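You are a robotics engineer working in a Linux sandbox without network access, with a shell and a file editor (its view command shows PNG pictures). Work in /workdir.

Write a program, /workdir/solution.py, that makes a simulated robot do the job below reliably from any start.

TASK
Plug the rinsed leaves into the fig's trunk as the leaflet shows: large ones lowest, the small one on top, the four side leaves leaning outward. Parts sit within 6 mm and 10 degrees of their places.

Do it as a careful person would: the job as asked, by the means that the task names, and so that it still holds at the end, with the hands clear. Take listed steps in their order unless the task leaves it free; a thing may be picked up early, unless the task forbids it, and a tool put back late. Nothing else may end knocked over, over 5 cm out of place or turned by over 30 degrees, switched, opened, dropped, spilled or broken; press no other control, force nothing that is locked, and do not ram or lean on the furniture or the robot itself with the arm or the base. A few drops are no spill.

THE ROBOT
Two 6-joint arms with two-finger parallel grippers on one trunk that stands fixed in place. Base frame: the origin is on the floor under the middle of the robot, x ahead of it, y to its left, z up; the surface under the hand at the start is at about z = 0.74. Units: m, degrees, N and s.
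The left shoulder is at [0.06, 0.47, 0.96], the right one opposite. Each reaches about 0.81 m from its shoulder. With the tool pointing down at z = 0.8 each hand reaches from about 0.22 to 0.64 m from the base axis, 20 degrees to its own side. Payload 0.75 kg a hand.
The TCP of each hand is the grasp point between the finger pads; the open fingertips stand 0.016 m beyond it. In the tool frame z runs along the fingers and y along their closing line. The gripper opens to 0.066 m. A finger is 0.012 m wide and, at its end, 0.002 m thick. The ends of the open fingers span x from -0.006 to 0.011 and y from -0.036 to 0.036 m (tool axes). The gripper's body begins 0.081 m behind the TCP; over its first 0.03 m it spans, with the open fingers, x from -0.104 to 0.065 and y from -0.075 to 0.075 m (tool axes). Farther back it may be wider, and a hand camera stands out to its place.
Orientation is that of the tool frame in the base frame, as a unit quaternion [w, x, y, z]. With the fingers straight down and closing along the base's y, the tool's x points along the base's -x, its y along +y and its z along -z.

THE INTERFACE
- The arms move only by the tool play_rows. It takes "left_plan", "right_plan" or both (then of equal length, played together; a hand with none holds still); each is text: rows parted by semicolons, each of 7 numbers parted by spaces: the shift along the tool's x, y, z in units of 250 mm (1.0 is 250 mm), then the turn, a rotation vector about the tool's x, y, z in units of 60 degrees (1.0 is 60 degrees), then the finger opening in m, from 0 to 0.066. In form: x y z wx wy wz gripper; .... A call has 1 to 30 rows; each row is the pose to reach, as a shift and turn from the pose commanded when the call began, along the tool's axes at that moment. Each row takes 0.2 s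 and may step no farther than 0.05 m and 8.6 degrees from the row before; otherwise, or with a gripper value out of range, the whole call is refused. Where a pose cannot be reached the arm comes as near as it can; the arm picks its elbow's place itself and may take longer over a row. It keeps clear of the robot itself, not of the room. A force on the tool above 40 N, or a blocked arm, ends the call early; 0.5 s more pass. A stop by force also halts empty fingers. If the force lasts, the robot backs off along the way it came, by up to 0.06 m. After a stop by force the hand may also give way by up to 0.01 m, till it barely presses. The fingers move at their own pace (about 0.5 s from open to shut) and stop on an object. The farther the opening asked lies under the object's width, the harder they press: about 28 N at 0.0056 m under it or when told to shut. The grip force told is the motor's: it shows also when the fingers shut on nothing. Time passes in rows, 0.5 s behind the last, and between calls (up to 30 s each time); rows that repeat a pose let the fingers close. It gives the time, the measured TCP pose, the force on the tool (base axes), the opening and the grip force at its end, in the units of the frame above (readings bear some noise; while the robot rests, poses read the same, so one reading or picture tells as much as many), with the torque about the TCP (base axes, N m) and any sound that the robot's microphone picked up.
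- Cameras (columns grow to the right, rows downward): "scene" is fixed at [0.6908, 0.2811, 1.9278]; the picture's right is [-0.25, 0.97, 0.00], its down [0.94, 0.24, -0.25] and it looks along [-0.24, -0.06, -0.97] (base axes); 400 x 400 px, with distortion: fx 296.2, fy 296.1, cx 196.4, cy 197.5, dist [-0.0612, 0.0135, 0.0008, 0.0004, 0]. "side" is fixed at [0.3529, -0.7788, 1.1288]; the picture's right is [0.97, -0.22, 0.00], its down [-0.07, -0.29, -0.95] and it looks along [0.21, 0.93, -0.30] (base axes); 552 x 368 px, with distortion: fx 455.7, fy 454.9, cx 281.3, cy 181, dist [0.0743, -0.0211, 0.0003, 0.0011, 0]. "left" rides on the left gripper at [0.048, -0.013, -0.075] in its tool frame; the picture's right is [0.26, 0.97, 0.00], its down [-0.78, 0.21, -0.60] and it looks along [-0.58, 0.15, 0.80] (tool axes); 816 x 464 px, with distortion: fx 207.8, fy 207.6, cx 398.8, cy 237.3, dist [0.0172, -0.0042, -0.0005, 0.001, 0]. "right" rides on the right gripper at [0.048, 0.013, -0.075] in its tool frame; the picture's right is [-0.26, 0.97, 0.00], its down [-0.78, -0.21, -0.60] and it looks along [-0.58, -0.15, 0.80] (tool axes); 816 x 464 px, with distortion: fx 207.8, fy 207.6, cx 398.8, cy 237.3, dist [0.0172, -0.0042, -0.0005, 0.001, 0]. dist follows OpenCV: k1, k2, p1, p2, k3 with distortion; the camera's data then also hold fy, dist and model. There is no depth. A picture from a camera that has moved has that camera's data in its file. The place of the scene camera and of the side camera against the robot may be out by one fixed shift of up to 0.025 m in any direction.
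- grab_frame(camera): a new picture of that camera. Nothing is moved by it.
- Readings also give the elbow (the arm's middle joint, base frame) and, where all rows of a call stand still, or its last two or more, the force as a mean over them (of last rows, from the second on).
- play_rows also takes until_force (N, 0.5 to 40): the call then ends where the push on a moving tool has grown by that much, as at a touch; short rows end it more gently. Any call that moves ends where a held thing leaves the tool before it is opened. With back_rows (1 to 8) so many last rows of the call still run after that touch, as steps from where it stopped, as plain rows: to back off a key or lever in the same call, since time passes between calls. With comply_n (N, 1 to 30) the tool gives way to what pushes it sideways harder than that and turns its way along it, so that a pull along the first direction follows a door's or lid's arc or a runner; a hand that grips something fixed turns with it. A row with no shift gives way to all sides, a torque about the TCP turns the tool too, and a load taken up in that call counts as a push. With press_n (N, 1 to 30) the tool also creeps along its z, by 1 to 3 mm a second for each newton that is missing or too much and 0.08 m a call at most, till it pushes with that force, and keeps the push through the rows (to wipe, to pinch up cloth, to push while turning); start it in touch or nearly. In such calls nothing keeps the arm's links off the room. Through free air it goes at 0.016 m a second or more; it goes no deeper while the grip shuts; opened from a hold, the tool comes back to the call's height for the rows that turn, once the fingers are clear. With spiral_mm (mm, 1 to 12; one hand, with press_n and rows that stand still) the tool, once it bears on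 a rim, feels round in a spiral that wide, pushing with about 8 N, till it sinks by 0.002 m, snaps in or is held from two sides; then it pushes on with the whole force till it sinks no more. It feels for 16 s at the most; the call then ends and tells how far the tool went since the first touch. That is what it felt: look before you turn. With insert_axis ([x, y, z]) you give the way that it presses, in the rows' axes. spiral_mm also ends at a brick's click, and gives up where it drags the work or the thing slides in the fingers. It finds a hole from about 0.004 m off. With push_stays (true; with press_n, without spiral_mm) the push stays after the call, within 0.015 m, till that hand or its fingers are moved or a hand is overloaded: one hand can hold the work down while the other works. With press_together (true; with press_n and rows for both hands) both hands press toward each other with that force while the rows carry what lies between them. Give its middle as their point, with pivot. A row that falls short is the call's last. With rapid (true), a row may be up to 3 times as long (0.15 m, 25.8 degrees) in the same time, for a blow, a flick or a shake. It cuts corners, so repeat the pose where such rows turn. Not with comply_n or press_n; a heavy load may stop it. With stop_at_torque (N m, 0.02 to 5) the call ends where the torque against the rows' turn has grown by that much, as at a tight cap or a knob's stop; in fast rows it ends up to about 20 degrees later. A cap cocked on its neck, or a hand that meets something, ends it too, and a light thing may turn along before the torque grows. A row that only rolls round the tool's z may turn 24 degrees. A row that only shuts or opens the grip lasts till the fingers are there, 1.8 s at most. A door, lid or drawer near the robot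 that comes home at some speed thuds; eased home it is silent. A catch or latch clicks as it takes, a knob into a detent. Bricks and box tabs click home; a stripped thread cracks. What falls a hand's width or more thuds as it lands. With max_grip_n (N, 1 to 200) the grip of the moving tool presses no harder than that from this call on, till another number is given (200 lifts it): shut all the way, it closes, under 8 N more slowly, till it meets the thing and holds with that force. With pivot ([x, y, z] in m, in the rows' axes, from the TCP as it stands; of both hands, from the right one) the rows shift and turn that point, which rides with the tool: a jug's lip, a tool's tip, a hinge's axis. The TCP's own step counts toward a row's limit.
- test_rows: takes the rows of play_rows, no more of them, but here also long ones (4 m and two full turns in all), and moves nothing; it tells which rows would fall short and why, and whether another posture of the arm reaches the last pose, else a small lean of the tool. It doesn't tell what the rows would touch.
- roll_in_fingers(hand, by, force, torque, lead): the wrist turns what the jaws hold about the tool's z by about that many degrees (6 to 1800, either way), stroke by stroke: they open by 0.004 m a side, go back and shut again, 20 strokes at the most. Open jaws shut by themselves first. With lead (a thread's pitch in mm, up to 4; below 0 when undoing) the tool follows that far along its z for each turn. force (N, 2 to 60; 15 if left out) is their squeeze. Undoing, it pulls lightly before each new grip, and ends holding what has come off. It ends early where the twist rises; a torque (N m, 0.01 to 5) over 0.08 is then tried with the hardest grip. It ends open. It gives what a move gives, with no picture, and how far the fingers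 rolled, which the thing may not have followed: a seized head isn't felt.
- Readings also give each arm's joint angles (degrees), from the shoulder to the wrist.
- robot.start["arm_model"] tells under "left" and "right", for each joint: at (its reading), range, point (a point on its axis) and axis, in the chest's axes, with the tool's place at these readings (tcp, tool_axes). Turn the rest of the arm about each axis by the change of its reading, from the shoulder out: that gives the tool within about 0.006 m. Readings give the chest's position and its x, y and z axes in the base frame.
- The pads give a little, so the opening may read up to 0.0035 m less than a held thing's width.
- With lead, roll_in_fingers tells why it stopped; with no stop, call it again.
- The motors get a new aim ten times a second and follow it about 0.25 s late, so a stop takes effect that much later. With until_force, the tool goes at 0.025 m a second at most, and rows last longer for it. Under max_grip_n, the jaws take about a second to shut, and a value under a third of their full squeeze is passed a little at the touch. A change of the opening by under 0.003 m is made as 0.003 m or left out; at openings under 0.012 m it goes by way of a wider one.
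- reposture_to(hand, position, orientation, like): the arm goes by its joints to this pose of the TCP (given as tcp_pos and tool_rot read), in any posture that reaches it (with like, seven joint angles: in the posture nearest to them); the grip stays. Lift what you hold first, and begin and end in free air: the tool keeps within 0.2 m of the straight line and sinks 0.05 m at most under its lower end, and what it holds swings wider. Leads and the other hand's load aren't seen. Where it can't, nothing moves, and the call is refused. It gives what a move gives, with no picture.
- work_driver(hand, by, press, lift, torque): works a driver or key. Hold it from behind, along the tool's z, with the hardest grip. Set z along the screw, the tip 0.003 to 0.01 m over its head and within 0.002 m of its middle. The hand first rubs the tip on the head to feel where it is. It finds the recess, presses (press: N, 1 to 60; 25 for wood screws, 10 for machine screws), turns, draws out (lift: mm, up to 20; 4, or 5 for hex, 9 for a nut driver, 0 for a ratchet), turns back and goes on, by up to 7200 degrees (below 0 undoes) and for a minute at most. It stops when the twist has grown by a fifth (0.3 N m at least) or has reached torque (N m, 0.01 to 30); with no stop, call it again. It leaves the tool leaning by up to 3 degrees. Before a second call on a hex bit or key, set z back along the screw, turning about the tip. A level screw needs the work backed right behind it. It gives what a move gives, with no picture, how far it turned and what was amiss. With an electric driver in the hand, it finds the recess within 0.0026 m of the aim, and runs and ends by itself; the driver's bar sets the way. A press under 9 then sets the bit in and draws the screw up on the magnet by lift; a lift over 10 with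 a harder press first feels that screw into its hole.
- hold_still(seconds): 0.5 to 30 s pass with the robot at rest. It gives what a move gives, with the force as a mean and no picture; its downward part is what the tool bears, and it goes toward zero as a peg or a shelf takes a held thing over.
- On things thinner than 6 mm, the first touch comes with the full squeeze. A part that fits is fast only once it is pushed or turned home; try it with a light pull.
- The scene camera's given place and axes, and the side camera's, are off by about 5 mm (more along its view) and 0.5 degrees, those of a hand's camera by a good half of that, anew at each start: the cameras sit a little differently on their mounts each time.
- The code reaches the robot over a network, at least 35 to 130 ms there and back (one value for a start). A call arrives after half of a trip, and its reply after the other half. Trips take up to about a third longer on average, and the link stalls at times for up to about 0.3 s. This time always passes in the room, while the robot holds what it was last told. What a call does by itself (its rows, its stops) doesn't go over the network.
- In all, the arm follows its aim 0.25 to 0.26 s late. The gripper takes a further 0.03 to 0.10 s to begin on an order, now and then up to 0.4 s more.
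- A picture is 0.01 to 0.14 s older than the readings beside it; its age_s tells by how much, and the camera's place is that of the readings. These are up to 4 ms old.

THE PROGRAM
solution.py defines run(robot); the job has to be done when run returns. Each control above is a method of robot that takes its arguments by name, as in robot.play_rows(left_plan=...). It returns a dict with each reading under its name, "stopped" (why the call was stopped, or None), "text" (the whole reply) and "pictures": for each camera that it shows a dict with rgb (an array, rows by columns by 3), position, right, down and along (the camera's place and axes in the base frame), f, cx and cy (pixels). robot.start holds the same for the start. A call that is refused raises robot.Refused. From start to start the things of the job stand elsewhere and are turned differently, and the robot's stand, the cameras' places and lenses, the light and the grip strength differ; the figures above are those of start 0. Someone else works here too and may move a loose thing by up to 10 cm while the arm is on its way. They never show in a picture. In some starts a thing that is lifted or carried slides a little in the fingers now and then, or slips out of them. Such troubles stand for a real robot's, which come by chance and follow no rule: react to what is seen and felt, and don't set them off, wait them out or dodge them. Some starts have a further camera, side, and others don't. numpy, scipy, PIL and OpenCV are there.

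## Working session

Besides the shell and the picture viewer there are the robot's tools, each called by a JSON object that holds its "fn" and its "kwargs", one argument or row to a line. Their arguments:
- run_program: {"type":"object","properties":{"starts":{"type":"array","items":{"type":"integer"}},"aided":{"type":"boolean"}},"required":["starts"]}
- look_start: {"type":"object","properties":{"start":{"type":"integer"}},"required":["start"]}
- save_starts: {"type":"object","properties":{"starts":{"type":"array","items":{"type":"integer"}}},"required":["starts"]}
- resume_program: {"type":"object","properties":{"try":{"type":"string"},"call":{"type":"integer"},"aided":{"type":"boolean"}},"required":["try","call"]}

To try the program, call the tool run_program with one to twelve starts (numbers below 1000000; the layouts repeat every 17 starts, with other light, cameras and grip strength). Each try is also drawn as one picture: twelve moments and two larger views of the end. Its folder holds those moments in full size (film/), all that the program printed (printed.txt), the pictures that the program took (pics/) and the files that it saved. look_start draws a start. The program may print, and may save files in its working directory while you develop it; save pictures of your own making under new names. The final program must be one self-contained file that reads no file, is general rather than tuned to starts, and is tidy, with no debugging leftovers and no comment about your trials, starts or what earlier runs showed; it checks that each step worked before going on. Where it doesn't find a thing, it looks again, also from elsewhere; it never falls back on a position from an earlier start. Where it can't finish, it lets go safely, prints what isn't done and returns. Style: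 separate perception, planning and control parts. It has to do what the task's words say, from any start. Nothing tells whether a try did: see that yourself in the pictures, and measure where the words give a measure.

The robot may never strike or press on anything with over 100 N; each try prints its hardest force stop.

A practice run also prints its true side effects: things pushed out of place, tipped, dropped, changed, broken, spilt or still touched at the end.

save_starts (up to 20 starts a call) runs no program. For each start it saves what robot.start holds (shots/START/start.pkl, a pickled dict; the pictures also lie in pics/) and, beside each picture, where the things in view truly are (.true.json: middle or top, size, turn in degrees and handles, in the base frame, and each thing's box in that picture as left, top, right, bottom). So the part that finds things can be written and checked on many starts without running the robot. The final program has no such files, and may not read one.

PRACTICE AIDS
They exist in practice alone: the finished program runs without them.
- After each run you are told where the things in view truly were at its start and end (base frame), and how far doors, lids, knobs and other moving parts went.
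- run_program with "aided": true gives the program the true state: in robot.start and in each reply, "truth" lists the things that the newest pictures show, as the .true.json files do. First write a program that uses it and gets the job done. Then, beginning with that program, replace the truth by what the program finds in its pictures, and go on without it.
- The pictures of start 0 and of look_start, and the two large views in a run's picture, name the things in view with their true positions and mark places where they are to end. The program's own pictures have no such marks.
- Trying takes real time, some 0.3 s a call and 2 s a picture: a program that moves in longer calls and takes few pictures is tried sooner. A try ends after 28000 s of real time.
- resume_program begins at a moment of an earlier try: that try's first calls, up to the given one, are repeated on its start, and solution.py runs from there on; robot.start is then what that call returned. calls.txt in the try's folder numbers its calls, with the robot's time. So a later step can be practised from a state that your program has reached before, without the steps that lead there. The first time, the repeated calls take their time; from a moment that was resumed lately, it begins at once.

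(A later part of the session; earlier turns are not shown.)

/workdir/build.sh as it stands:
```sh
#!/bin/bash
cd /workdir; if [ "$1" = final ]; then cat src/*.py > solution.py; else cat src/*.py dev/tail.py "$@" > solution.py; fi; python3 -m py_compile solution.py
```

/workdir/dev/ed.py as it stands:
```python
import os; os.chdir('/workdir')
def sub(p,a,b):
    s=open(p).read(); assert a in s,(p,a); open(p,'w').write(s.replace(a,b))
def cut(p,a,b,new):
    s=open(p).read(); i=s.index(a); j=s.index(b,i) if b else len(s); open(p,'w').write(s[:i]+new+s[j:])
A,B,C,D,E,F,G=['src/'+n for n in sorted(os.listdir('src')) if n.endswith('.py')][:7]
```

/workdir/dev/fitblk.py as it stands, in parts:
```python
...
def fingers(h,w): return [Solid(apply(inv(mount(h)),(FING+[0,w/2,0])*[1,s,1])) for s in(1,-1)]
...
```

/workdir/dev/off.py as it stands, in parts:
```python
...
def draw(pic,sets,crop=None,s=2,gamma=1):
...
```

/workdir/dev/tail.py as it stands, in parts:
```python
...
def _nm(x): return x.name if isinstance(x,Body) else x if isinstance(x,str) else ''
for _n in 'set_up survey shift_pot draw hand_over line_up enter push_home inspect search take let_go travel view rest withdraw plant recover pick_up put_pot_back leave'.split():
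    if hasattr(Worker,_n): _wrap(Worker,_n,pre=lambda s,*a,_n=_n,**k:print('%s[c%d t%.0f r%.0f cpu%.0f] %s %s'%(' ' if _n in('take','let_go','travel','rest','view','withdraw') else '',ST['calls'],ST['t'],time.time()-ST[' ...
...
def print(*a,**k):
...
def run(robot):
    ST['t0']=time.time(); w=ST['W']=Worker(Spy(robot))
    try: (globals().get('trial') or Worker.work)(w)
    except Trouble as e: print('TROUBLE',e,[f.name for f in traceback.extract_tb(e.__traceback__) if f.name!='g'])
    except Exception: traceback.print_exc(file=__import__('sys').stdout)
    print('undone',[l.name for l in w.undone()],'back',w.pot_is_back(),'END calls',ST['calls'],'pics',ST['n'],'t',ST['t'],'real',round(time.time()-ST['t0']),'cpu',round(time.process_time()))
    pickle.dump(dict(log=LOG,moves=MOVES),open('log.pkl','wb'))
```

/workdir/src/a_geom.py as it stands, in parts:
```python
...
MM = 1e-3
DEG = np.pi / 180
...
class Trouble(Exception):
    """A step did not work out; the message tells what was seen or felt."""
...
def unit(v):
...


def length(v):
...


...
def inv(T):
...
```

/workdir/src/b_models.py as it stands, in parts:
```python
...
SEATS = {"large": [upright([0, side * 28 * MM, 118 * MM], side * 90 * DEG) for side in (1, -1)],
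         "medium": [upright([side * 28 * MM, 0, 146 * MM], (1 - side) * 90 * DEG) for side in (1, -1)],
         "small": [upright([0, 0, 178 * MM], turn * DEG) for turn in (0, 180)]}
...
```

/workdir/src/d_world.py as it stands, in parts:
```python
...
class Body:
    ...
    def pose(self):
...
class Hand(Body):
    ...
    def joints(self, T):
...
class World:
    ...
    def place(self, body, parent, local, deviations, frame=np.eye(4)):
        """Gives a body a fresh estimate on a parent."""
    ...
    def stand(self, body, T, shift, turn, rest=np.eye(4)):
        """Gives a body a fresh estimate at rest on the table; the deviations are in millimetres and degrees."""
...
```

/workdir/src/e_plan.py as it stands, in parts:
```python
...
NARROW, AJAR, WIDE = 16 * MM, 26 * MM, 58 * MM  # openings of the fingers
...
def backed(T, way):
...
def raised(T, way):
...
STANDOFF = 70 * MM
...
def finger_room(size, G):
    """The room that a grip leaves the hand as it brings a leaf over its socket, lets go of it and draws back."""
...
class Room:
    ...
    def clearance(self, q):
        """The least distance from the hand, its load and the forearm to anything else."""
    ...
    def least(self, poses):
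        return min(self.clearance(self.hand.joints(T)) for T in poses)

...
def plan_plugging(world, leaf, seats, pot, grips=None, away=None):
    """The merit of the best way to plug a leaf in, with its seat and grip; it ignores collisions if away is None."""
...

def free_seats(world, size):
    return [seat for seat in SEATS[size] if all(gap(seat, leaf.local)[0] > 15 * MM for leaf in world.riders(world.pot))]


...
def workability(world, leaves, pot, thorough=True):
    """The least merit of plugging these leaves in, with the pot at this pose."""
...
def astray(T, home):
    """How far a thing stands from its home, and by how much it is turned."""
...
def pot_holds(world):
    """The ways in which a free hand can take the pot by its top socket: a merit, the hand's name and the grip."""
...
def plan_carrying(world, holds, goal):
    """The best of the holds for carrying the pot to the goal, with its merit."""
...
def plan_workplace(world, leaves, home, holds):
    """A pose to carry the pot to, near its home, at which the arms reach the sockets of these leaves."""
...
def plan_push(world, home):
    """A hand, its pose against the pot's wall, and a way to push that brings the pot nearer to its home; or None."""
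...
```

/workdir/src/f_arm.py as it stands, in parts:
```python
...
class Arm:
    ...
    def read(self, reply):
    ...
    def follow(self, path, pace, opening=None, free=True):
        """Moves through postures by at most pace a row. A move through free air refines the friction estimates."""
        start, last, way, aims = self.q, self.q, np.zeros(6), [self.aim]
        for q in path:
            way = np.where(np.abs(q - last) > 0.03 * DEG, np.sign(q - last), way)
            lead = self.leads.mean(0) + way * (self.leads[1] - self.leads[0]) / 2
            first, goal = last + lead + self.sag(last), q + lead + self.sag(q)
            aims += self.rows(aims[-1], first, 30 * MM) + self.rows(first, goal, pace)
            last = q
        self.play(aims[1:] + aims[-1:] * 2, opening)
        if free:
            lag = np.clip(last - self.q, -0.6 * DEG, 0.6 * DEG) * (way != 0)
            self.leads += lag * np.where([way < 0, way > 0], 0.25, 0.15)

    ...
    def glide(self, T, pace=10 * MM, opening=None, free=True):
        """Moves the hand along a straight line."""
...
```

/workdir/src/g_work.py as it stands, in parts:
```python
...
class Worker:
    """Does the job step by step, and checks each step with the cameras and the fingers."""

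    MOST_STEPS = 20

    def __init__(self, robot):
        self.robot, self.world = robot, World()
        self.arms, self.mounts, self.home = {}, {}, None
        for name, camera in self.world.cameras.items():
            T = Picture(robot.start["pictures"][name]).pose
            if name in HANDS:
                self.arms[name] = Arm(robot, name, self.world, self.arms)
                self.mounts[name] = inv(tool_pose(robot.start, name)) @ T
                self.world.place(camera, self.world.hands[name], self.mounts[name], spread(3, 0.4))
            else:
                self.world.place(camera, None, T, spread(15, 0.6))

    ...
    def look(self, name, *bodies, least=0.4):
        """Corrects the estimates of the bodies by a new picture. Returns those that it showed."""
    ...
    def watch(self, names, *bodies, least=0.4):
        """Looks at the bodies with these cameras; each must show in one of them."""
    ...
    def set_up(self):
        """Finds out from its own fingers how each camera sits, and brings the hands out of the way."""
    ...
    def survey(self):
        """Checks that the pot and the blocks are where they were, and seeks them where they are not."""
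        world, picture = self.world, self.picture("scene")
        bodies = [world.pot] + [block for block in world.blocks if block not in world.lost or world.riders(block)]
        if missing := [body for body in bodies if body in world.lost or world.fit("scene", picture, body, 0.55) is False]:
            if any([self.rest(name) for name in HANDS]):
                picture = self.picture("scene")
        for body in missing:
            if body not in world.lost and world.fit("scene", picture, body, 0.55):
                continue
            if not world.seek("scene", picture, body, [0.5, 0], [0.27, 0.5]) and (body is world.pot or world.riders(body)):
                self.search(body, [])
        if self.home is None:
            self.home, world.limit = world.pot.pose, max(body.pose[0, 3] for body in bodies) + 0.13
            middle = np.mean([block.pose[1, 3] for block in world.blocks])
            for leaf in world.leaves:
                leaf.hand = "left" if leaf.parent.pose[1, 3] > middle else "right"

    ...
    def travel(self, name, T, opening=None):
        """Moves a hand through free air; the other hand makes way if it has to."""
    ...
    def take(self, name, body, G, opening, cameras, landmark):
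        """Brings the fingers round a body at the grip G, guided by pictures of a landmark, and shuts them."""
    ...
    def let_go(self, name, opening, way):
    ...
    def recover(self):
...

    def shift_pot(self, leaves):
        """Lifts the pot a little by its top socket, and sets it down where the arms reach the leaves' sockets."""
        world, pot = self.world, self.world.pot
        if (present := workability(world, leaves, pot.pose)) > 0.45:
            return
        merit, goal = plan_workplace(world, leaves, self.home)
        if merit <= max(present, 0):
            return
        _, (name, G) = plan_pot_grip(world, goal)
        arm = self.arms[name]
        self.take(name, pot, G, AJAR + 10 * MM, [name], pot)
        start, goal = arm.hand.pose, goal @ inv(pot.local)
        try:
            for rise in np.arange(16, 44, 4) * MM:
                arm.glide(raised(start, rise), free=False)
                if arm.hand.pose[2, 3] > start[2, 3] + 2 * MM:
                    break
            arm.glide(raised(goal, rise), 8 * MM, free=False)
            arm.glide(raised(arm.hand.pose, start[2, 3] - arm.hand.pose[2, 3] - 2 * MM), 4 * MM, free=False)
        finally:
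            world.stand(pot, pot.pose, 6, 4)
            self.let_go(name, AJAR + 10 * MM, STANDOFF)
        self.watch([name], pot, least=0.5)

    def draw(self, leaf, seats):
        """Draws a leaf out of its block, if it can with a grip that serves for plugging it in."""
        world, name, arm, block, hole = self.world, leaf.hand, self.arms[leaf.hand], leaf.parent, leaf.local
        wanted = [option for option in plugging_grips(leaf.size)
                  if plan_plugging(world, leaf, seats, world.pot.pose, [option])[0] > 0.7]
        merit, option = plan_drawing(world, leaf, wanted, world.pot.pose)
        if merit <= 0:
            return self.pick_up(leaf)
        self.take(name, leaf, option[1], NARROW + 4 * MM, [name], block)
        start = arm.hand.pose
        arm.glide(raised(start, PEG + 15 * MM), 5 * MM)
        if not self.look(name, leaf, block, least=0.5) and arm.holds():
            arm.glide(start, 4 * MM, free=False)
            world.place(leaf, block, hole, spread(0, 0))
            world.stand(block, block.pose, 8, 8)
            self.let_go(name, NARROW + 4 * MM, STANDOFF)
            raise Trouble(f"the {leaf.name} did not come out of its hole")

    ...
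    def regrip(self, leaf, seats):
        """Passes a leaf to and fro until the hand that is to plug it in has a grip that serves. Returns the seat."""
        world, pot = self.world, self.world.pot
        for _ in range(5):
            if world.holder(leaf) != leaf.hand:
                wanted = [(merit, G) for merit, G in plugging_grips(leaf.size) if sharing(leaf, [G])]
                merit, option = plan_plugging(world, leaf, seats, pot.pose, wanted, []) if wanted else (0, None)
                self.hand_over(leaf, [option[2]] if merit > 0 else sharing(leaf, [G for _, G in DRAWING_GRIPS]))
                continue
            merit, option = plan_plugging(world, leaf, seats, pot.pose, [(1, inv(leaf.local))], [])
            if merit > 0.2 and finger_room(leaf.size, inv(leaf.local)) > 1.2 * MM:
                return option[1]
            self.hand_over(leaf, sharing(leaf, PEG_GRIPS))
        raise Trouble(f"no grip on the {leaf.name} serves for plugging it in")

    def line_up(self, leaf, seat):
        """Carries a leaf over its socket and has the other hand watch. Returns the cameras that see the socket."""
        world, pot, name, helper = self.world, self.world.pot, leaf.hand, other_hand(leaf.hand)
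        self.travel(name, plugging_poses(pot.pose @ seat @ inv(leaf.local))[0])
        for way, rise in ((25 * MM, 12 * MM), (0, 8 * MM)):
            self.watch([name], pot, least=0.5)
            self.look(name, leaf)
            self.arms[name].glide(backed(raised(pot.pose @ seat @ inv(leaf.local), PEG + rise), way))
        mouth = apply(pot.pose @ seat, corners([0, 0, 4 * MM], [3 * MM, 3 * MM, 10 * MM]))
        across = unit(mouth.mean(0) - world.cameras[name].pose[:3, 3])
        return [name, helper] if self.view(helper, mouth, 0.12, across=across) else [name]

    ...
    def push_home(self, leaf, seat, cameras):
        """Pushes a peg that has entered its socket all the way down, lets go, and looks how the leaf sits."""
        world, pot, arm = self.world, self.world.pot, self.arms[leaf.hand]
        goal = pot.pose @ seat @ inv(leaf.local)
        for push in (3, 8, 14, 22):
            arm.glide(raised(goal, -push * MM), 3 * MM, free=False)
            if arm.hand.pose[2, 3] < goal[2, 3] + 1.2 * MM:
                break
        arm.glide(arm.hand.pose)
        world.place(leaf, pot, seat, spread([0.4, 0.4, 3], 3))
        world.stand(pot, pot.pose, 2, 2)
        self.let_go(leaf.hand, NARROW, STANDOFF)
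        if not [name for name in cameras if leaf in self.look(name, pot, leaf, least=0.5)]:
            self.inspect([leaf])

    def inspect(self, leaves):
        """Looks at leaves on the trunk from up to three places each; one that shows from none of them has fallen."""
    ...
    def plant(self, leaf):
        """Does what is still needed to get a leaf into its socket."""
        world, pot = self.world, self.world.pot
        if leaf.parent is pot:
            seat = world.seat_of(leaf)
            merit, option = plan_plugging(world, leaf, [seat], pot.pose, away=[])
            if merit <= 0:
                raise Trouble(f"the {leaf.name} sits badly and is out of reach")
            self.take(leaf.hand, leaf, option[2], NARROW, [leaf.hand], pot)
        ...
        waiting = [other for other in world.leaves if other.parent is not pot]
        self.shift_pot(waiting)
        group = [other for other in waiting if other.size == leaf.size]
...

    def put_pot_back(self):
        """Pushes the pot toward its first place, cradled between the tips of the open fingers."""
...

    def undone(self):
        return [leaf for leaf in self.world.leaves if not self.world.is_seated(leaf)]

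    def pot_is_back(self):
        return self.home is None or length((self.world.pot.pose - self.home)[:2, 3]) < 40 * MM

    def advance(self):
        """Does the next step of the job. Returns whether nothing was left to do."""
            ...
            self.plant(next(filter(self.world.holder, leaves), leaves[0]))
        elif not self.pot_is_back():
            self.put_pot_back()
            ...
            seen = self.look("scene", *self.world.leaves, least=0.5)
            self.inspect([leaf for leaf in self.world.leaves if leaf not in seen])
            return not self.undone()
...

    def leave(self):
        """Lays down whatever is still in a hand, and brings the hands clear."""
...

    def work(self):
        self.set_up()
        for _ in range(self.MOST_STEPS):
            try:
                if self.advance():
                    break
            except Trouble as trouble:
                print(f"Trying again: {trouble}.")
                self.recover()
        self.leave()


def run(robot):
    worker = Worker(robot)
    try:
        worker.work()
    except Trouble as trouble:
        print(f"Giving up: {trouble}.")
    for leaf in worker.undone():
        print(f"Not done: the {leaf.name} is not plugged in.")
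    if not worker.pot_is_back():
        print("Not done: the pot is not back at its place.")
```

```bash
cd /workdir; cat > tmp/e.py <<'E'
exec(open('dev/ed.py').read())
cut(G,'    def shift_pot(self, leaves):','    def draw(self','''    def carry_pot(self, holds, goal):
        """Lifts the pot a little by its top socket, and sets it down at the goal."""
        world, pot = self.world, self.world.pot
        _, (_, name, G) = plan_carrying(world, holds, goal)
        arm = self.arms[name]
        self.take(name, pot, G, AJAR, [name], pot)
        self.home = pot.pose if self.home is None else self.home
        start, goal = arm.hand.pose, goal @ inv(pot.local)
        try:
            for rise in np.arange(16, 44, 4) * MM:
                arm.glide(raised(start, rise), free=False)
                if arm.hand.pose[2, 3] > start[2, 3] + 2 * MM:
                    break
            arm.glide(raised(goal, rise), 8 * MM, free=False)
            arm.glide(raised(arm.hand.pose, start[2, 3] - arm.hand.pose[2, 3] - 2 * MM), 4 * MM, free=False)
        finally:
            world.stand(pot, pot.pose, 6, 4)
            self.let_go(name, AJAR, STANDOFF)
        self.watch([name], pot, least=0.5)

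    def bring_pot_near(self, leaves):
        """Carries the pot, if need be, to where the arms reach the sockets of these leaves, or of the first of them."""
        world, pot = self.world, self.world.pot
        for size in reversed(SEATS):
            if (present := workability(world, leaves, pot.pose)) > 0.4:
                return
            holds = pot_holds(world)
            merit, goal = plan_workplace(world, leaves, pot.pose if self.home is None else self.home, holds)
            if merit > (max(present, 0) if leaves[0].size == size else 0.5):
                return self.carry_pot(holds, goal)
            leaves = [leaf for leaf in leaves if leaf.size != size]

''')
sub(G,'self.shift_pot(waiting)','self.bring_pot_near(waiting)')
cut(G,'    def put_pot_back(self):','    def undone','''    def push_pot(self, name, T, way):
        """Pushes the pot along the table, cradled between the tips of the open fingers."""
        world, pot, arm = self.world, self.world.pot, self.arms[name]
        held = inv(pot.pose) @ T
        self.travel(name, backed(T, STANDOFF), WIDE)
        for distance in (30 * MM, 8 * MM):
            self.watch([name], pot, least=0.5)
            arm.glide(backed(pot.pose @ held, distance))
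        start = arm.hand.pose
        try:
            arm.glide(pose(way) @ pot.pose @ held, 5 * MM, free=False)
        finally:
            world.stand(pot, pose(arm.hand.pose[:3, 3] - start[:3, 3] - unit(way) * 8 * MM) @ pot.pose, 6, 8)
        arm.glide(backed(arm.hand.pose, STANDOFF))
        self.watch([name], pot, least=0.5)

    def put_pot_back(self):
        """Pushes the pot toward its first place; it is carried where it has to be turned as well."""
        world = self.world
        self.returns += 1
        if astray(world.pot.pose, self.home)[1] < 15 * DEG and (push := plan_push(world, self.home)):
            return self.push_pot(*push)
        holds = pot_holds(world)
        merit, goal = plan_workplace(world, [], self.home, holds)
        if merit <= 0:
            raise Trouble("the pot can be neither pushed nor carried back")
        self.carry_pot(holds, goal)

''')
sub(G,'''        return self.home is None or length((self.world.pot.pose - self.home)[:2, 3]) < 40 * MM''','''        return self.home is None or np.less(astray(self.world.pot.pose, self.home), (40 * MM, 22 * DEG)).all()''')
sub(G,'elif not self.pot_is_back():','elif not self.pot_is_back() and self.returns < self.MOST_RETURNS:')
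sub(G,'    MOST_STEPS = 20\n','    MOST_STEPS, MOST_RETURNS = 24, 4\n')
sub(G,'''        self.arms, self.mounts, self.home = {}, {}, None
''','''        self.arms, self.mounts = {}, {}
        self.home, self.returns = None, 0  # where the pot stood before it was carried off; the tries to put it back
''')
sub(G,'''        if self.home is None:
            self.home, world.limit = world.pot.pose, max(body.pose[0, 3] for body in bodies) + 0.13
''','''        if np.isinf(world.limit):
            world.limit = max(body.pose[0, 3] for body in bodies) + 0.13
''')
sub(G,'''            self.inspect([leaf for leaf in self.world.leaves if leaf not in seen])''','''            self.inspect([leaf for leaf in self.world.leaves if leaf not in seen or leaf in self.undone()])''')
sub(G,'''            merit, option = plan_plugging(world, leaf, seats, pot.pose, [(1, inv(leaf.local))], [])
            if merit > 0.2 and finger_room(leaf.size, inv(leaf.local)) > 1.2 * MM:
                return option[1]
''','''            seat = max(seats, key=lambda seat: grip_merit(world, leaf, seat))
            if grip_merit(world, leaf, seat) > 0.2:
                return seat
''')
sub(G,'''            self.look(name, leaf)
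            self.arms''','''            self.look(name, leaf)
            if grip_merit(world, leaf, seat) <= 0:
                raise Trouble(f"the grip on the {leaf.name} no longer serves")
            self.arms''')
sub(G,'(3, 8, 14, 22)','(3, 8, 14)')
sub(E,'def free_seats(','''def grip_merit(world, leaf, seat):
    """How well the grip that a hand has on a leaf serves for plugging it into this seat."""
    G = inv(leaf.local)
    return plan_plugging(world, leaf, [seat], world.pot.pose, [(finger_room(leaf.size, G) / (6 * MM), G)], [])[0]


def free_seats(''')
sub(E,'''        return min(self.clearance(self.hand.joints(T)) for T in poses)''','''        return min(-1 if q is None else self.clearance(q) for q in map(self.hand.joints, poses))''')
sub(F,'''            self.leads += lag * np.where([way < 0, way > 0], 0.25, 0.15)''','''            usual = np.array([-self.FRICTION, self.FRICTION])
            self.leads = np.clip(self.leads + lag * np.where([way < 0, way > 0], 0.25, 0.15), usual - DEG, usual + DEG)''')
cut(G,'    def work(self):',None,'''    def work(self):
        self.set_up()
        for _ in range(self.MOST_STEPS):
            try:
                if self.advance():
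                    return
            except (Trouble, np.linalg.LinAlgError) as trouble:
                print(f"Trying again: {trouble}.")
                self.recover()


def run(robot):
    worker = Worker(robot)
    try:
        worker.work()
    except Trouble as trouble:
        print(f"Giving up: {trouble}.")
    finally:
        worker.leave()
        for leaf in worker.undone():
            print(f"Not done: the {leaf.name} is not plugged in.")
        if not worker.pot_is_back():
            print("Not done: the pot is not back at its place.")
''')
sub('dev/tail.py','survey shift_pot draw','survey carry_pot push_pot draw')
sub('dev/tail.py',"(globals().get('trial') or Worker.work)(w)","(globals().get('trial') or Worker.work)(w); w.leave()")
sub('dev/tail.py',"'back',w.pot_is_back(),","'back',w.pot_is_back(),w.home is not None and np.round(np.array(astray(w.world.pot.pose,w.home))/[MM,DEG]),")
E
python3 tmp/e.py; grep -n "AJAR" src/*.py | cut -c1-150; python3 - <<'E'
import pickle,numpy as np,glob
# observed leads
E
```

```text
src/e_plan.py:4:NARROW, AJAR, WIDE = 16 * MM, 26 * MM, 58 * MM  # openings of the fingers
src/e_plan.py:218:        room = Room(world, name, AJAR, [pot, *hands.values()], [crown])
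src/e_plan.py:229:    rooms = {name: Room(world, name, AJAR, [pot, *hands.values(), *world.riders(pot)]) for name in HANDS}
src/e_plan.py:319:    rooms = [Room(world, giver, without=[world.hands[taker]]), Room(world, taker, AJAR, [leaf, world.hands[giver]])]
src/g_work.py:188:        self.take(name, pot, G, AJAR, [name], pot)
src/g_work.py:200:            self.let_go(name, AJAR, STANDOFF)
src/g_work.py:429:                self.arms[name].grip(AJAR)
```

```bash
cd /workdir; ./build.sh && cp solution.py tmp/sol_025.py; timeout 500 python3 tmp/t4.py 8 12 2>&1 | tail
```

```text
8 home [ 0.62 -0.05] -32 
   [5] -> 0.76 [-153.   29.] -6 r (-90, 10) 1.00 t6| ll 1.00 (-150, 0)| lr 1.00 (135, 0)| ml 1.00 (-165, 0)| mr 0.98 (150, 8)| sl 0.87 (112, 45)| push right [138. -26.] pitch 36 left 16 t7
12 home [ 0.63 -0.09] 29 
   [5] -> 0.74 [-101.   33.] 41 r (0, 10) 1.00 t6| ll 1.00 (135, 0)| lr 0.98 (112, 8)| ml 0.99 (-158, 0)| mr 1.00 (-165, 0)| sl 1.00 (-105, 45)| 
   [0] -> 0.50 [0. 0.] 0 r (0, -12) 0.83 t6|
```

{"fn": "run_program", "kwargs": {
  "starts": [29,30,31,32,33,42]
}}

```text
start 29: the program ran to its end; ended at 1236 s after 852 calls; force stops 0; side effects: none; picture: runs/025_start29/film.png
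truly, at the start (base frame, m): potted fig trunk middle [0.628, -0.093, 0.829], turned -60.0 degrees; medium fig leaf middle [0.518, 0.262, 0.8], turned -6.0 degrees; small fig leaf middle [0.483, 0.16, 0.801], turned -6.0 degrees; large fig leaf middle [0.515, 0.051, 0.795], turned -6.0 degrees; large fig leaf middle [0.48, -0.252, 0.795], turned -33.0 degrees; medium fig leaf middle [0.405, -0.328, 0.8], turned -33.0 degrees; drying block middle [0.403, -0.264, 0.751], turned -123.0 degrees
truly, at the end (base frame, m): potted fig trunk middle [0.631, -0.099, 0.829], turned -60.0 degrees; medium fig leaf middle [0.688, -0.067, 0.923], turned 30.0 degrees; small fig leaf middle [0.618, -0.106, 0.957], turned -150.0 degrees; large fig leaf middle [0.586, -0.025, 0.891], turned 120.0 degrees; large fig leaf middle [0.675, -0.173, 0.891], turned -60.0 degrees; medium fig leaf middle [0.574, -0.132, 0.923], turned -150.0 degrees; drying block middle [0.402, -0.264, 0.751], turned -123.0 degrees; drying block middle [0.467, 0.163, 0.751], turned -96.0 degrees
#55 Trying again: there is no free way back for the left arm.
#224 Trying again: the peg of the medium leaf of the short block does not find its socket.
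#268 Trying again: the peg of the medium leaf of the short block does not find its socket.
#333 undone [] back True [3. 1.] END calls 852 pics 333 t 1236.1 real 1356 cpu 158

start 30: the program ran to its end; ended at 898 s after 616 calls; force stops 0; side effects: none; picture: runs/025_start30/film.png
truly, at the start (base frame, m): potted fig trunk middle [0.642, -0.076, 0.829], turned -97.0 degrees; medium fig leaf middle [0.512, 0.307, 0.8], turned -7.0 degrees; small fig leaf middle [0.475, 0.206, 0.801], turned -7.0 degrees; large fig leaf middle [0.505, 0.096, 0.795], turned -7.0 degrees; large fig leaf middle [0.587, -0.256, 0.795], turned 10.0 degrees; medium fig leaf middle [0.584, -0.363, 0.8], turned 10.0 degrees; drying block middle [0.461, 0.208, 0.751], turned -97.0 degrees
truly, at the end (base frame, m): potted fig trunk middle [0.64, -0.083, 0.829], turned -89.0 degrees; medium fig leaf middle [0.706, -0.083, 0.923], turned 1.0 degrees; small fig leaf middle [0.654, -0.081, 0.957], turned 1.0 degrees; large fig leaf middle [0.637, 0.004, 0.891], turned 91.0 degrees; large fig leaf middle [0.643, -0.169, 0.891], turned -89.0 degrees; medium fig leaf middle [0.574, -0.083, 0.923], turned -179.0 degrees; drying block middle [0.46, 0.209, 0.751], turned -97.0 degrees; drying block middle [0.539, -0.318, 0.751], turned -81.0 degrees
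#250 undone [] back True [13.  7.] END calls 616 pics 250 t 898.1 real 979 cpu 105

start 31: the program ran to its end; ended at 788 s after 504 calls; force stops 0; side effects: none; picture: runs/025_start31/film.png
truly, at the start (base frame, m): potted fig trunk middle [0.613, -0.089, 0.829], turned -113.0 degrees; medium fig leaf middle [0.455, 0.26, 0.8], turned 25.0 degrees; small fig leaf middle [0.479, 0.155, 0.801], turned 25.0 degrees; large fig leaf middle [0.563, 0.078, 0.795], turned 25.0 degrees; large fig leaf middle [0.604, -0.287, 0.795], turned -25.0 degrees; medium fig leaf middle [0.541, -0.373, 0.8], turned -25.0 degrees; drying block middle [0.529, -0.31, 0.751], turned -115.0 degrees
truly, at the end (base frame, m): potted fig trunk middle [0.61, -0.074, 0.829], turned -113.0 degrees; medium fig leaf middle [0.548, -0.05, 0.923], turned 157.0 degrees; small fig leaf middle [0.595, -0.07, 0.957], turned 157.0 degrees; large fig leaf middle [0.642, 0.007, 0.891], turned 67.0 degrees; large fig leaf middle [0.575, -0.153, 0.891], turned -113.0 degrees; medium fig leaf middle [0.671, -0.097, 0.923], turned -23.0 degrees; drying block middle [0.467, 0.149, 0.751], turned -65.0 degrees; drying block middle [0.528, -0.311, 0.751], turned -115.0 degrees
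#223 undone [] back True [12.  2.] END calls 504 pics 223 t 788.4 real 843 cpu 104

start 32: the program ran to its end; ended at 998 s after 640 calls; force stops 0; side effects: none; picture: runs/025_start32/film.png
truly, at the start (base frame, m): potted fig trunk middle [0.614, -0.071, 0.829], turned -116.0 degrees; medium fig leaf middle [0.447, 0.284, 0.8], turned 23.0 degrees; small fig leaf middle [0.466, 0.178, 0.801], turned 23.0 degrees; large fig leaf middle [0.547, 0.098, 0.795], turned 23.0 degrees; large fig leaf middle [0.585, -0.223, 0.795], turned -29.0 degrees; medium fig leaf middle [0.517, -0.305, 0.8], turned -29.0 degrees; drying block middle [0.509, -0.241, 0.751], turned -119.0 degrees; drying block middle [0.453, 0.172, 0.751], turned -67.0 degrees
truly, at the end (base frame, m): potted fig trunk middle [0.61, -0.074, 0.829], turned -120.0 degrees; medium fig leaf middle [0.553, -0.043, 0.923], turned 150.0 degrees; small fig leaf middle [0.597, -0.068, 0.957], turned 150.0 degrees; large fig leaf middle [0.652, 0.002, 0.891], turned 60.0 degrees; large fig leaf middle [0.566, -0.148, 0.891], turned -120.0 degrees; medium fig leaf middle [0.668, -0.105, 0.923], turned -30.0 degrees; drying block middle [0.451, 0.173, 0.751], turned -68.0 degrees; drying block middle [0.508, -0.241, 0.751], turned -119.0 degrees
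#252 Trying again: there is no free way for the left arm.
#262 undone [] back True [8. 3.] END calls 640 pics 262 t 997.8 real 1078 cpu 131

start 33: the program ran to its end; ended at 830 s after 577 calls; force stops 0; side effects: none; picture: runs/025_start33/film.png
truly, at the start (base frame, m): potted fig trunk middle [0.597, -0.082, 0.829], turned -116.0 degrees; medium fig leaf middle [0.489, 0.326, 0.8], turned -25.0 degrees; small fig leaf middle [0.423, 0.241, 0.801], turned -25.0 degrees; large fig leaf middle [0.419, 0.127, 0.795], turned -25.0 degrees; large fig leaf middle [0.543, -0.305, 0.795], turned 32.0 degrees; medium fig leaf middle [0.582, -0.405, 0.8], turned 32.0 degrees; drying block middle [0.41, 0.247, 0.751], turned -115.0 degrees; drying block middle [0.522, -0.381, 0.751], turned -58.0 degrees
truly, at the end (base frame, m): potted fig trunk middle [0.583, -0.073, 0.829], turned -113.0 degrees; medium fig leaf middle [0.522, -0.049, 0.923], turned 157.0 degrees; small fig leaf middle [0.57, -0.067, 0.957], turned 157.0 degrees; large fig leaf middle [0.615, 0.008, 0.891], turned 67.0 degrees; large fig leaf middle [0.548, -0.152, 0.891], turned -113.0 degrees; medium fig leaf middle [0.644, -0.098, 0.923], turned -23.0 degrees; drying block middle [0.411, 0.246, 0.751], turned -115.0 degrees
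#251 undone [] back True [31.  6.] END calls 577 pics 251 t 830.4 real 945 cpu 131

start 42: the program ran to its end; ended at 832 s after 584 calls; force stops 0; side effects: none; picture: runs/025_start42/film.png
truly, at the start (base frame, m): potted fig trunk middle [0.62, -0.049, 0.829], turned -123.0 degrees; medium fig leaf middle [0.431, 0.319, 0.8], turned 5.0 degrees; small fig leaf middle [0.417, 0.212, 0.801], turned 5.0 degrees; large fig leaf middle [0.471, 0.112, 0.795], turned 5.0 degrees; large fig leaf middle [0.545, -0.227, 0.795], turned -26.0 degrees; medium fig leaf middle [0.48, -0.312, 0.8], turned -26.0 degrees; drying block middle [0.403, 0.211, 0.751], turned -85.0 degrees; drying block middle [0.47, -0.248, 0.751], turned -116.0 degrees
truly, at the end (base frame, m): potted fig trunk middle [0.6, -0.039, 0.829], turned -118.0 degrees; medium fig leaf middle [0.541, -0.01, 0.923], turned 151.0 degrees; small fig leaf middle [0.586, -0.034, 0.957], turned 151.0 degrees; large fig leaf middle [0.639, 0.038, 0.891], turned 61.0 degrees; large fig leaf middle [0.559, -0.115, 0.891], turned -119.0 degrees; medium fig leaf middle [0.657, -0.072, 0.923], turned -28.0 degrees; drying block middle [0.403, 0.211, 0.751], turned -85.0 degrees; drying block middle [0.469, -0.249, 0.751], turned -116.0 degrees
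#252 undone [] back True [28.  5.] END calls 584 pics 252 t 831.8 real 904 cpu 112
```

```bash
cd /workdir; f=runs/025_start29/trace.txt; n=$(grep -n 'no free way back' $f | head -1 | cut -d: -f1); sed -n "$((n-22)),$((n+14))p" $f | cut -c1-130; echo ......; n=$(grep -n 'enter medium leaf of the short' $f | head -1 | cut -d: -f1); sed -n "$((n-22)),$((n+130))p" $f | grep -v 'hand: True' | sed 's/  */ /g' | cut -c1-120
```

```text
   #52 r sees large leaf : True n161 s0.93 m2 [-0.9 -0.7 -1.  -1.5  4.1  1.4]
    in seat [ 0.   0.4 10.6 -0.7 -1.2  0.8] tip [ 0.4  0.2 -7.4] pot tilt 0.1
[c122 t207 r232 cpu38] push_home large leaf of the long block
    glide l [-0.2 -0.2  2.5  0.6] F [-5.  7.  8.]
    glide l [0.1 0.1 0.3 0.3] F [-2.  3. -1.]
 [c124 t211 r235 cpu38] let_go left
    grip l 0.016 -> 0.0162
    glide l [ 0.7  0.5 -4.7  0.5] F [ 4. -7. -6.]
    glide l [-0.   2.8 -3.2  0.5] F [ 1. -1. -4.]
   #53 l sees pot: True n269 s0.77 m1 [-0.5 -2.4 -0.1 -1.   0.3  0.3]
   #53 l sees large leaf : True n64 s0.83 m0 [-0.1  0.2  1.1 -0.4  0.4 -0.5]
   #54 r sees pot: True n359 s0.94 m1 [-0.   0.6  0.3  0.3 -0.1 -0.3]
   #54 r sees large leaf : True n155 s0.92 m2 [ 0.1  0.3 -0.6 -0.8  2.7  0.5]
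[c129 t217 r240 cpu38] survey 
   #55 s sees pot: True n164 s0.78 m1 [ 1.3  1.6  0.2 -0.1 -0.  -0.4]
   #55 s sees long block: True n254 s0.82 m1 [-0.5  0.3  1.1 -0.   0.  -0.1]
   #55 s sees short block: True n86 s0.92 m0 [ 0.  -0.   0.1 -0.   0.1 -0. ]
[c130 t217 r241 cpu39] plant large leaf of the short block
[c130 t217 r241 cpu39] draw large leaf of the short block
 [c130 t217 r241 cpu39] take right large leaf of the short block short block
 [c130 t217 r241 cpu39] travel right
 [c130 t217 r241 cpu39] rest left
Trying again: there is no free way back for the left arm.
[c130 t217 r250 cpu46] recover 
 [c130 t217 r250 cpu46] withdraw left
 [c130 t217 r250 cpu46] rest left
 [c133 t242 r263 cpu52] withdraw right
 [c133 t242 r263 cpu52] rest right
 [c135 t246 r265 cpu52] withdraw left
 [c135 t246 r265 cpu52] rest left
 [c136 t247 r266 cpu52] withdraw right
 [c136 t247 r266 cpu52] rest right
[c137 t248 r266 cpu52] survey 
   #56 s sees pot: True n167 s0.79 m0 [ 0.1  0.   0.  -0.  -0.  -0.2]
   #56 s sees long block: True n244 s0.85 m0 [-0.2  0.1  0.6  0.   0.  -0. ]
   #56 s sees short block: True n213 s0.87 m0 [-0.  -0.   0.2  0.   0.   0. ]
[c138 t248 r267 cpu52] plant large leaf of the short block
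......
 #178 r sees medium leaf: True n97 s0.95 WIDE(0.91) m1 [ 2.2 0.3 -0. -0.3 -0. 0.4]
 held az 22 pitch -89 roll -1 pad [ -0.4 -0.2 -11.8]
 grip r 0 -> 0.0062
 [c391 t605 r687 cpu97] let_go left
 grip l 0.02 -> 0.0202
 glide l [-0.8 -0.3 0.1 0.3] F [ 3. -4. -5.]
 glide l [-1.2 1.3 -0.7 0.3] F [ 3. -2. -6.]
 #179 l sees medium leaf: True n74 s0.72 m0 [-2.2 0.2 0.3 -0.2 -0.4 0.8]
 #180 r sees medium leaf: True n65 s0.82 m1 [-0.1 -0.5 -0.1 -0.4 0.3 0.5]
 #180 r sees left hand: None
 held az -166 pitch 0 roll -0 pad [-0.5 -0.4 15.3]
[c396 t611 r695 cpu98] line_up medium leaf of the short block
 [c396 t611 r695 cpu98] travel right
 #181 r sees pot: True n182 s0.97 m1 [ 2.4 1.1 1.3 -0.5 0.2 0.5]
 #182 r sees medium leaf: True n67 s0.72 m1 [ 0.1 -0.2 0.1 -0. -0.2 -0.3]
 glide r [-0.2 -0.1 0.4 0.3] F [-4. -3. 2.]
 #183 r sees pot: True n148 s0.92 m0 [-0.1 -0.3 -0.4 -0.2 0.1 -0. ]
 #184 r sees medium leaf: True n55 s0.87 WIDE(0.73) m1 [ 3.7 0.7 -0.1 0.5 -4.1 -2. ]
 glide r [ 0.3 -1.4 -0.2 0.3] F [-4. -3. 3.]
 [c404 t627 r712 cpu99] view left
[c404 t627 r713 cpu99] enter medium leaf of the short block
 #185 r sees pot: True n139 s0.77 m0 [ 0.4 0.2 0.3 0.2 -0.3 0. ]
 #185 r sees medium leaf: True n39 s0.88 m0 [ 0.3 -0. 0.1 0.1 -0.1 0. ]
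 in seat [-0.4 2. 25.5 0.1 -0.1 -0.3] tip [-0.3 2. 7.5] pot tilt 0.1
 settle [ 1.5 -1.1 3. 0.6] x1 [ 0.2 0. -0.7 0.5]
 #186 r sees pot: True n144 s0.79 m0 [-0.1 0.1 -0.3 0. 0.1 -0.1]
 #186 r sees medium leaf: True n48 s0.88 m0 [ 0.3 -0.1 -0.1 -0.2 -0.3 -0.2]
 in seat [-1.1 1.1 21.3 -0.5 0.5 -0. ] tip [-1.2 1. 3.3] pot tilt 0.1
 settle [ 1.4 -0.3 -0. 0.7] x1 [ 0.1 -0.3 1.8 0.6]
 #187 r sees pot: True n142 s0.82 m0 [ 0.1 0.3 0.2 0.1 -0. -0. ]
 #187 r sees medium leaf: True n47 s0.88 m0 [ 0. -0. 0. -0.1 -0.1 -0.1]
 in seat [-1.1 1.1 22.5 -0.3 0.7 -0. ] tip [-1.3 1. 4.6] pot tilt 0.1
 settle [ 1.2 -0.3 0. 0.5] x1 [-0.2 -0.1 0.9 0.5]
 #188 r sees pot: True n150 s0.68 m0 [ 0.3 -0.5 0. -0.1 -0. 0.1]
 #188 r sees medium leaf: True n40 s0.90 m0 [-0. 0. 0.1 0.2 -0.2 -0.1]
 in seat [-0.8 0.3 18.2 -0. 0.6 0.1] tip [-1. 0.3 0.2] pot tilt 0.1
 #189 r sees pot: True n142 s0.75 m0 [-0.2 -0.1 -0.2 -0. 0. -0. ]
 #189 r sees medium leaf: True n44 s0.86 m0 [ 0.1 0. 0. -0. 0.1 -0. ]
 in seat [-0.9 0.5 19.9 0. 0.9 0.2] tip [-1.1 0.5 1.9] pot tilt 0.2
 settle [ 1.1 0.3 -1.2 0.6] x2 [-0.1 0.2 1.2 0.8]
 #190 r sees pot: True n141 s0.87 m0 [-0. 0.3 0.2 0.1 0. -0. ]
 #190 r sees medium leaf: True n48 s0.82 m0 [ 0. -0. -0.1 -0.1 -0. -0.1]
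 in seat [-1.1 1.1 21.6 0.4 1. 0. ] tip [-1.5 1.2 3.6] pot tilt 0.1
 settle [ 1.5 0.2 -0.1 0.8] x2 [-0.8 0. -0.2 0.7]
 #191 r sees pot: True n143 s0.84 m0 [-0.1 -0.2 0. -0.1 0. -0. ]
 #191 r sees medium leaf: True n50 s0.87 m0 [ 0. 0.1 -0.1 0.1 -0.1 0.2]
 in seat [-0.7 0.8 21.2 0.5 0.9 0.3] tip [-1. 1. 3.2] pot tilt 0.1
 settle [ 1. 0. -0. 0.8] x2 [-0.9 0.3 -0. 0.8]
 #192 r sees pot: True n142 s0.72 m0 [-0.1 0.2 -0.1 0. -0. 0. ]
 #192 r sees medium leaf: True n38 s0.95 m0 [-0.1 0. -0.1 -0.1 0.2 0.7]
 in seat [-0.5 0.4 17.9 0.4 0.8 1. ] tip [-0.8 0.6 -0.1] pot tilt 0.2
 #193 r sees pot: True n140 s0.70 m0 [ 0.2 0. -0.1 0. -0. -0. ]
 #193 r sees medium leaf: True n44 s0.97 m0 [-0.1 -0. -0. 0. -0.1 0.4]
 in seat [-1.1 0.4 21.1 0.6 1. 1.6] tip [-1.4 0.5 3.1] pot tilt 0.2
 settle [ 1.3 0.6 -0. 1.8] x2 [-0.5 0.3 -0.7 1.9]
 #194 r sees pot: True n127 s0.83 m0 [-0.2 -0. 0.1 0. 0.1 -0. ]
 #194 r sees medium leaf: True n42 s0.89 m0 [-0. 0. 0. -0. 0. 0.1]
 in seat [-0.5 0.2 19.9 0.8 0.8 1.7] tip [-0.7 0.5 1.9] pot tilt 0.2
 settle [ 0.9 0.3 -1.1 1.9] x2 [ 0.4 0.1 -0.2 1.7]
 #195 r sees pot: True n146 s0.83 m0 [ 0. -0. -0.2 -0. 0. -0. ]
 #195 r sees medium leaf: True n47 s0.87 m0 [ 0.1 -0. -0.1 -0. -0.2 0.1]
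 in seat [-0.6 1.1 20.3 0.4 0. 1.6] tip [-0.6 1.2 2.3] pot tilt 0.2
 settle [ 1.8 0. -0.7 1.7] x2 [ 0.7 -0.3 0.9 1.7]
 #196 r sees pot: True n147 s0.78 m0 [ 0.2 -0.2 0.3 -0. -0. -0. ]
 #196 r sees medium leaf: True n38 s0.97 m0 [-0.1 -0. 0.1 -0.5 0.3 0.5]
 in seat [-0.6 1.2 18. -1. 0.3 2. ] tip [-0.7 0.9 -0. ] pot tilt 0.2
 #197 r sees pot: True n142 s0.85 m0 [ 0. 0.1 0. 0. 0. -0. ]
 #197 r sees medium leaf: True n43 s0.92 m0 [-0. -0. 0. -0.1 -0.3 0.1]
 in seat [-1.1 1.3 21.1 -0.9 0.3 2.3] tip [-1.1 1. 3.1] pot tilt 0.2
 settle [ 2.9 -0.3 -0. 2.5] x4 [-0. -0.5 0.7 2.3]
 #198 r sees pot: True n140 s0.82 m0 [-0.2 -0.1 0.2 -0.1 -0. 0. ]
 #198 r sees medium leaf: True n46 s0.95 m0 [ 0.1 0.1 -0. 0.1 -0.1 0.3]
 in seat [-0.2 0.7 21.4 -0.2 0.6 2.4] tip [-0.4 0.6 3.4] pot tilt 0.2
 settle [ 1.7 -0.5 -0. 2.4] x2 [ 0.6 -0. 0.9 0.9]
 #199 r sees pot: True n146 s0.83 m0 [ 0. 0.2 -0.3 0.1 -0. 0. ]
 #199 r sees medium leaf: True n43 s0.95 m0 [-0. -0. 0.1 0. -0. 0.1]
 in seat [-0.9 0.8 22.3 -0.1 0.8 0.7] tip [-1.1 0.7 4.3] pot tilt 0.2
 settle [ 2. -0. -0. 0.8] x1 [-0.3 -0.2 1.8 1.2]
 #200 r sees pot: True n167 s0.92 m1 [-0.1 -0.2 0.2 -0.2 0.1 0.4]
 #200 r sees medium leaf: True n38 s0.95 m0 [0. 0. 0.1 0. 0.3 0.1]
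 in seat [ 0. 0.3 18. -0.8 1.3 0.6] tip [-0.4 0.1 0.1] pot tilt 0.2
 #201 r sees pot: True n146 s0.83 m1 [-0.2 0.5 -0.2 0.2 -0.1 -0.1]
 #201 r sees medium leaf: True n46 s0.90 m0 [ 0.1 -0. -0.1 -0.1 -0.3 0. ]
 in seat [-0.7 0.4 20.8 -0.6 1.2 0.6] tip [-1. 0.2 2.8] pot tilt 0.2
 settle [ 1.4 -0.1 -0.3 1.3] x3 [-0.9 0.2 0.1 1.9]
 #202 r sees pot: True n143 s0.79 m1 [ 0. -0.5 0.3 -0.1 -0.1 -0.1]
 #202 r sees medium leaf: True n46 s0.94 m0 [-0.1 0. -0.1 0.1 0.1 -0.1]
 in seat [-0.5 -0. 20.5 1.2 1.6 0.8] tip [-1. 0.4 2.5] pot tilt 0.2
 settle [ 0.5 0.4 -0.6 1.9] x5 [-0.1 -0.3 -1.4 0.7]
 #203 r sees pot: True n147 s0.82 m1 [ 0.4 0.2 -0.2 0.1 -0. -0.1]
 #203 r sees medium leaf: True n42 s0.93 m0 [-0. -0.1 0. -0. -0. -0. ]
 in seat [ 0. 0.7 19.3 0.1 0.4 0.6] tip [-0.1 0.7 1.3] pot tilt 0.2
 settle [ 1.2 -0.4 -1.7 0.6] x3 [-0.7 -0.2 0.5 1. ]
 #204 r sees pot: True n152 s0.88 m2 [-0.8 -1. 0.2 -0.4 0.1 0.6]
 #204 r sees medium leaf: True n42 s1.00 m0 [-0. 0. 0.1 0.2 -0. 0. ]
 in seat [-0.2 0.1 18. -0.4 1. 0.4] tip [-0.5 -0. -0. ] pot tilt 0.4
 #205 r sees pot: True n143 s0.75 m2 [-0. 1.1 -0.1 0.3 -0. -0.2]
 #205 r sees medium leaf: True n34 s0.91 m0 [-0. 0. -0. 0. -0. 0.1]
 in seat [-1.1 1.1 22.8 0.1 1.3 0.5] tip [-1.5 1.1 4.8] pot tilt 0.4
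 settle [1.8 0.1 0.2 1. ] x2 [ 0.3 -0.4 0.5 1.2]
 #206 r sees pot: True n147 s0.73 m1 [ 0.4 -0.1 0.2 0.1 -0.1 -0.2]
 #206 r sees medium leaf: True n34 s0.91 m0 [-0. 0. 0. 0. 0. 0.]
 in seat [-0.8 1. 22.5 0.2 1.5 0.8] tip [-1.3 1.1 4.5] pot tilt 0.3
 settle [ 1.5 -0.2 -0.1 1.3] x1 [-0.3 -0.4 1. 1.6]
 #207 r sees pot: True n143 s0.82 m0 [ 0.2 0.1 0. 0. -0. -0.1]
 #207 r sees medium leaf: True n46 s0.98 m0 [-0. -0. 0. -0.1 -0.1 -0.1]
 in seat [-0.4 0.6 23.4 0. 1.6 0.8] tip [-0.9 0.6 5.4] pot tilt 0.4
 settle [ 1. -0.2 0.8 1.4] x2 [-0.2 -0.4 1.1 1.6]
 #208 r sees pot: True n152 s0.86 m0 [ 0.2 -0.2 -0.1 -0.1 0. 0. ]
 #208 r sees medium leaf: True n40 s0.95 m0 [-0.1 0. 0.1 -0.2 -0.2 0.2]
 in seat [ 0.2 0.5 18. -1.2 1. 1.1] tip [-0.1 0.1 -0. ] pot tilt 0.4
 #209 r sees pot: True n137 s0.81 m0 [-0.1 0. -0. -0. -0. -0. ]
 #209 r sees medium leaf: True n36 s0.97 WIDE(0.90) m0 [ 0. 0. 0.2 0.1 -0.3 0.3]
 in seat [-0.5 2. 23.9 -0.8 1.3 1.2] tip [-0.9 1.7 5.9] pot tilt 0.4
 settle [ 2.2 -1.3 1.3 1.8] x4 [-0. -0.1 0.2 1.7]
 #210 r sees pot: True n160 s0.82 m0 [ 0.1 0.3 0.1 0.2 -0.1 -0. ]
 #210 r sees medium leaf: True n47 s0.94 m0 [-0. -0. 0. -0. -0.1 -0.1]
 in seat [-0.6 0.7 22.4 0.2 0.2 1.6] tip [-0.7 0.7 4.4] pot tilt 0.4
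 settle [1.3 0.1 0. 1.6] x3 [ 0.8 -0.3 0.5 1.6]
 #211 r sees pot: True n139 s0.82 m0 [-0.1 -0.1 -0.1 -0.1 0. -0. ]
 #211 r sees medium leaf: True n33 s0.91 WIDE(0.86) m0 [ 0. 0.1 -0. 0. 0. 0.1]
 in seat [-0.8 1.8 22.4 -0.4 0. 1.5] tip [-0.8 1.6 4.4] pot tilt 0.4
 settle [ 2.4 -0.6 0. 1.6] x1 [-0.2 -0.9 1. 2. ]
 #212 r sees pot: True n153 s0.77 m0 [-0.2 -0.3 -0.1 -0. 0.2 -0. ]
 #212 r sees medium leaf: True n41 s0.91 m0 [-0.1 -0.1 -0.1 -0.3 -0.3 0.4]
 in seat [ 0.7 0.8 17.6 -1.3 0.8 2. ] tip [ 0.4 0.4 -0.4] pot tilt 0.4
 #213 r sees pot: True n142 s0.80 m1 [ 0.3 0. 0.4 -0.1 -0.2 0. ]
 #213 r sees medium leaf: True n30 s0.82 m0 [-0. 0. -0.1 -0. -0.2 0.1]
 in seat [-0.3 2.2 20.9 -1.4 0.9 1.7] tip [-0.6 1.7 2.9] pot tilt 0.4
 settle [ 2.5 -2. -0.2 2.4] x6 [ 0.4 -0.6 -0. 1.9]
 #214 r sees pot: True n143 s0.76 m0 [-0. 0. -0.2 0. -0.1 0.1]
 #214 r sees medium leaf: True n29 s0.93 WIDE(0.90) m0 [-0. 0. -0.1 0.1 -0.1 0.1]
 in seat [-1.2 1.1 20.6 -0.4 0.8 1.6] tip [-1.4 1. 2.6] pot tilt 0.4
 settle [ 1.9 -0.4 -0.4 1.8] x2 [ 0.2 -0.9 -0.1 1.9]
 #215 r sees pot: True n161 s0.78 m0 [ 0.1 0.4 0.2 0.1 -0.2 0.2]
 #215 r sees medium leaf: True n34 s0.85 m0 [ 0. 0. -0. 0.1 -0.2 0.2]
 in seat [-0.9 1.1 20.4 -0.5 0.4 1.6] tip [-1.1 1. 2.4] pot tilt 0.4
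 settle [ 1.9 -0.5 -0.6 1.7] x3 [-0.1 -0.6 -0.3 1.9]
 #216 r sees pot: True n164 s0.85 m0 [-0.5 -0.2 -0. 0. 0.3 0.1]
 #216 r sees medium leaf: True n35 s0.89 m0 [-0. -0. -0.1 -0.2 -0.2 0. ]
 in seat [-0.1 0.4 17.8 -0.4 1. 1.7] tip [-0.4 0.2 -0.2] pot tilt 0.4
 #217 r sees pot: True n144 s0.78 m1 [ 0.5 -0.1 0. -0.1 -0.1 -0.1]
 #217 r sees medium leaf: True n29 s0.84 m0 [ 0.1 0. 0. 0. -0.2 0.2]
 in seat [-1.1 1.1 21.4 -0.5 1. 1.7] tip [-1.4 1. 3.4] pot tilt 0.4
 settle [ 2. -0.4 -0.1 2. ] x5 [-0.1 -0.6 -0.6 2.4]
 #218 r sees pot: True n140 s0.74 m0 [ 0. 0.3 -0.1 0. -0. -0. ]
 #218 r sees medium leaf: True n31 s0.91 m0 [ 0. 0. 0.1 0. -0.1 0.1]
 in seat [-1. 0.9 20.9 -0.5 1.4 2. ] tip [-1.4 0.7 2.9] pot tilt 0.4
 settle [ 1.6 -0.5 -0.2 2.4] x1 [ 0. -0.2 -0.3 2.4]
 #219 r sees pot: True n142 s0.81 m0 [ 0. -0.1 -0. 0. -0.1 -0.1]
 #219 r sees medium leaf: True n42 s0.92 m0 [ 0.1 -0. -0.1 -0.2 -0.2 -0.2]
```

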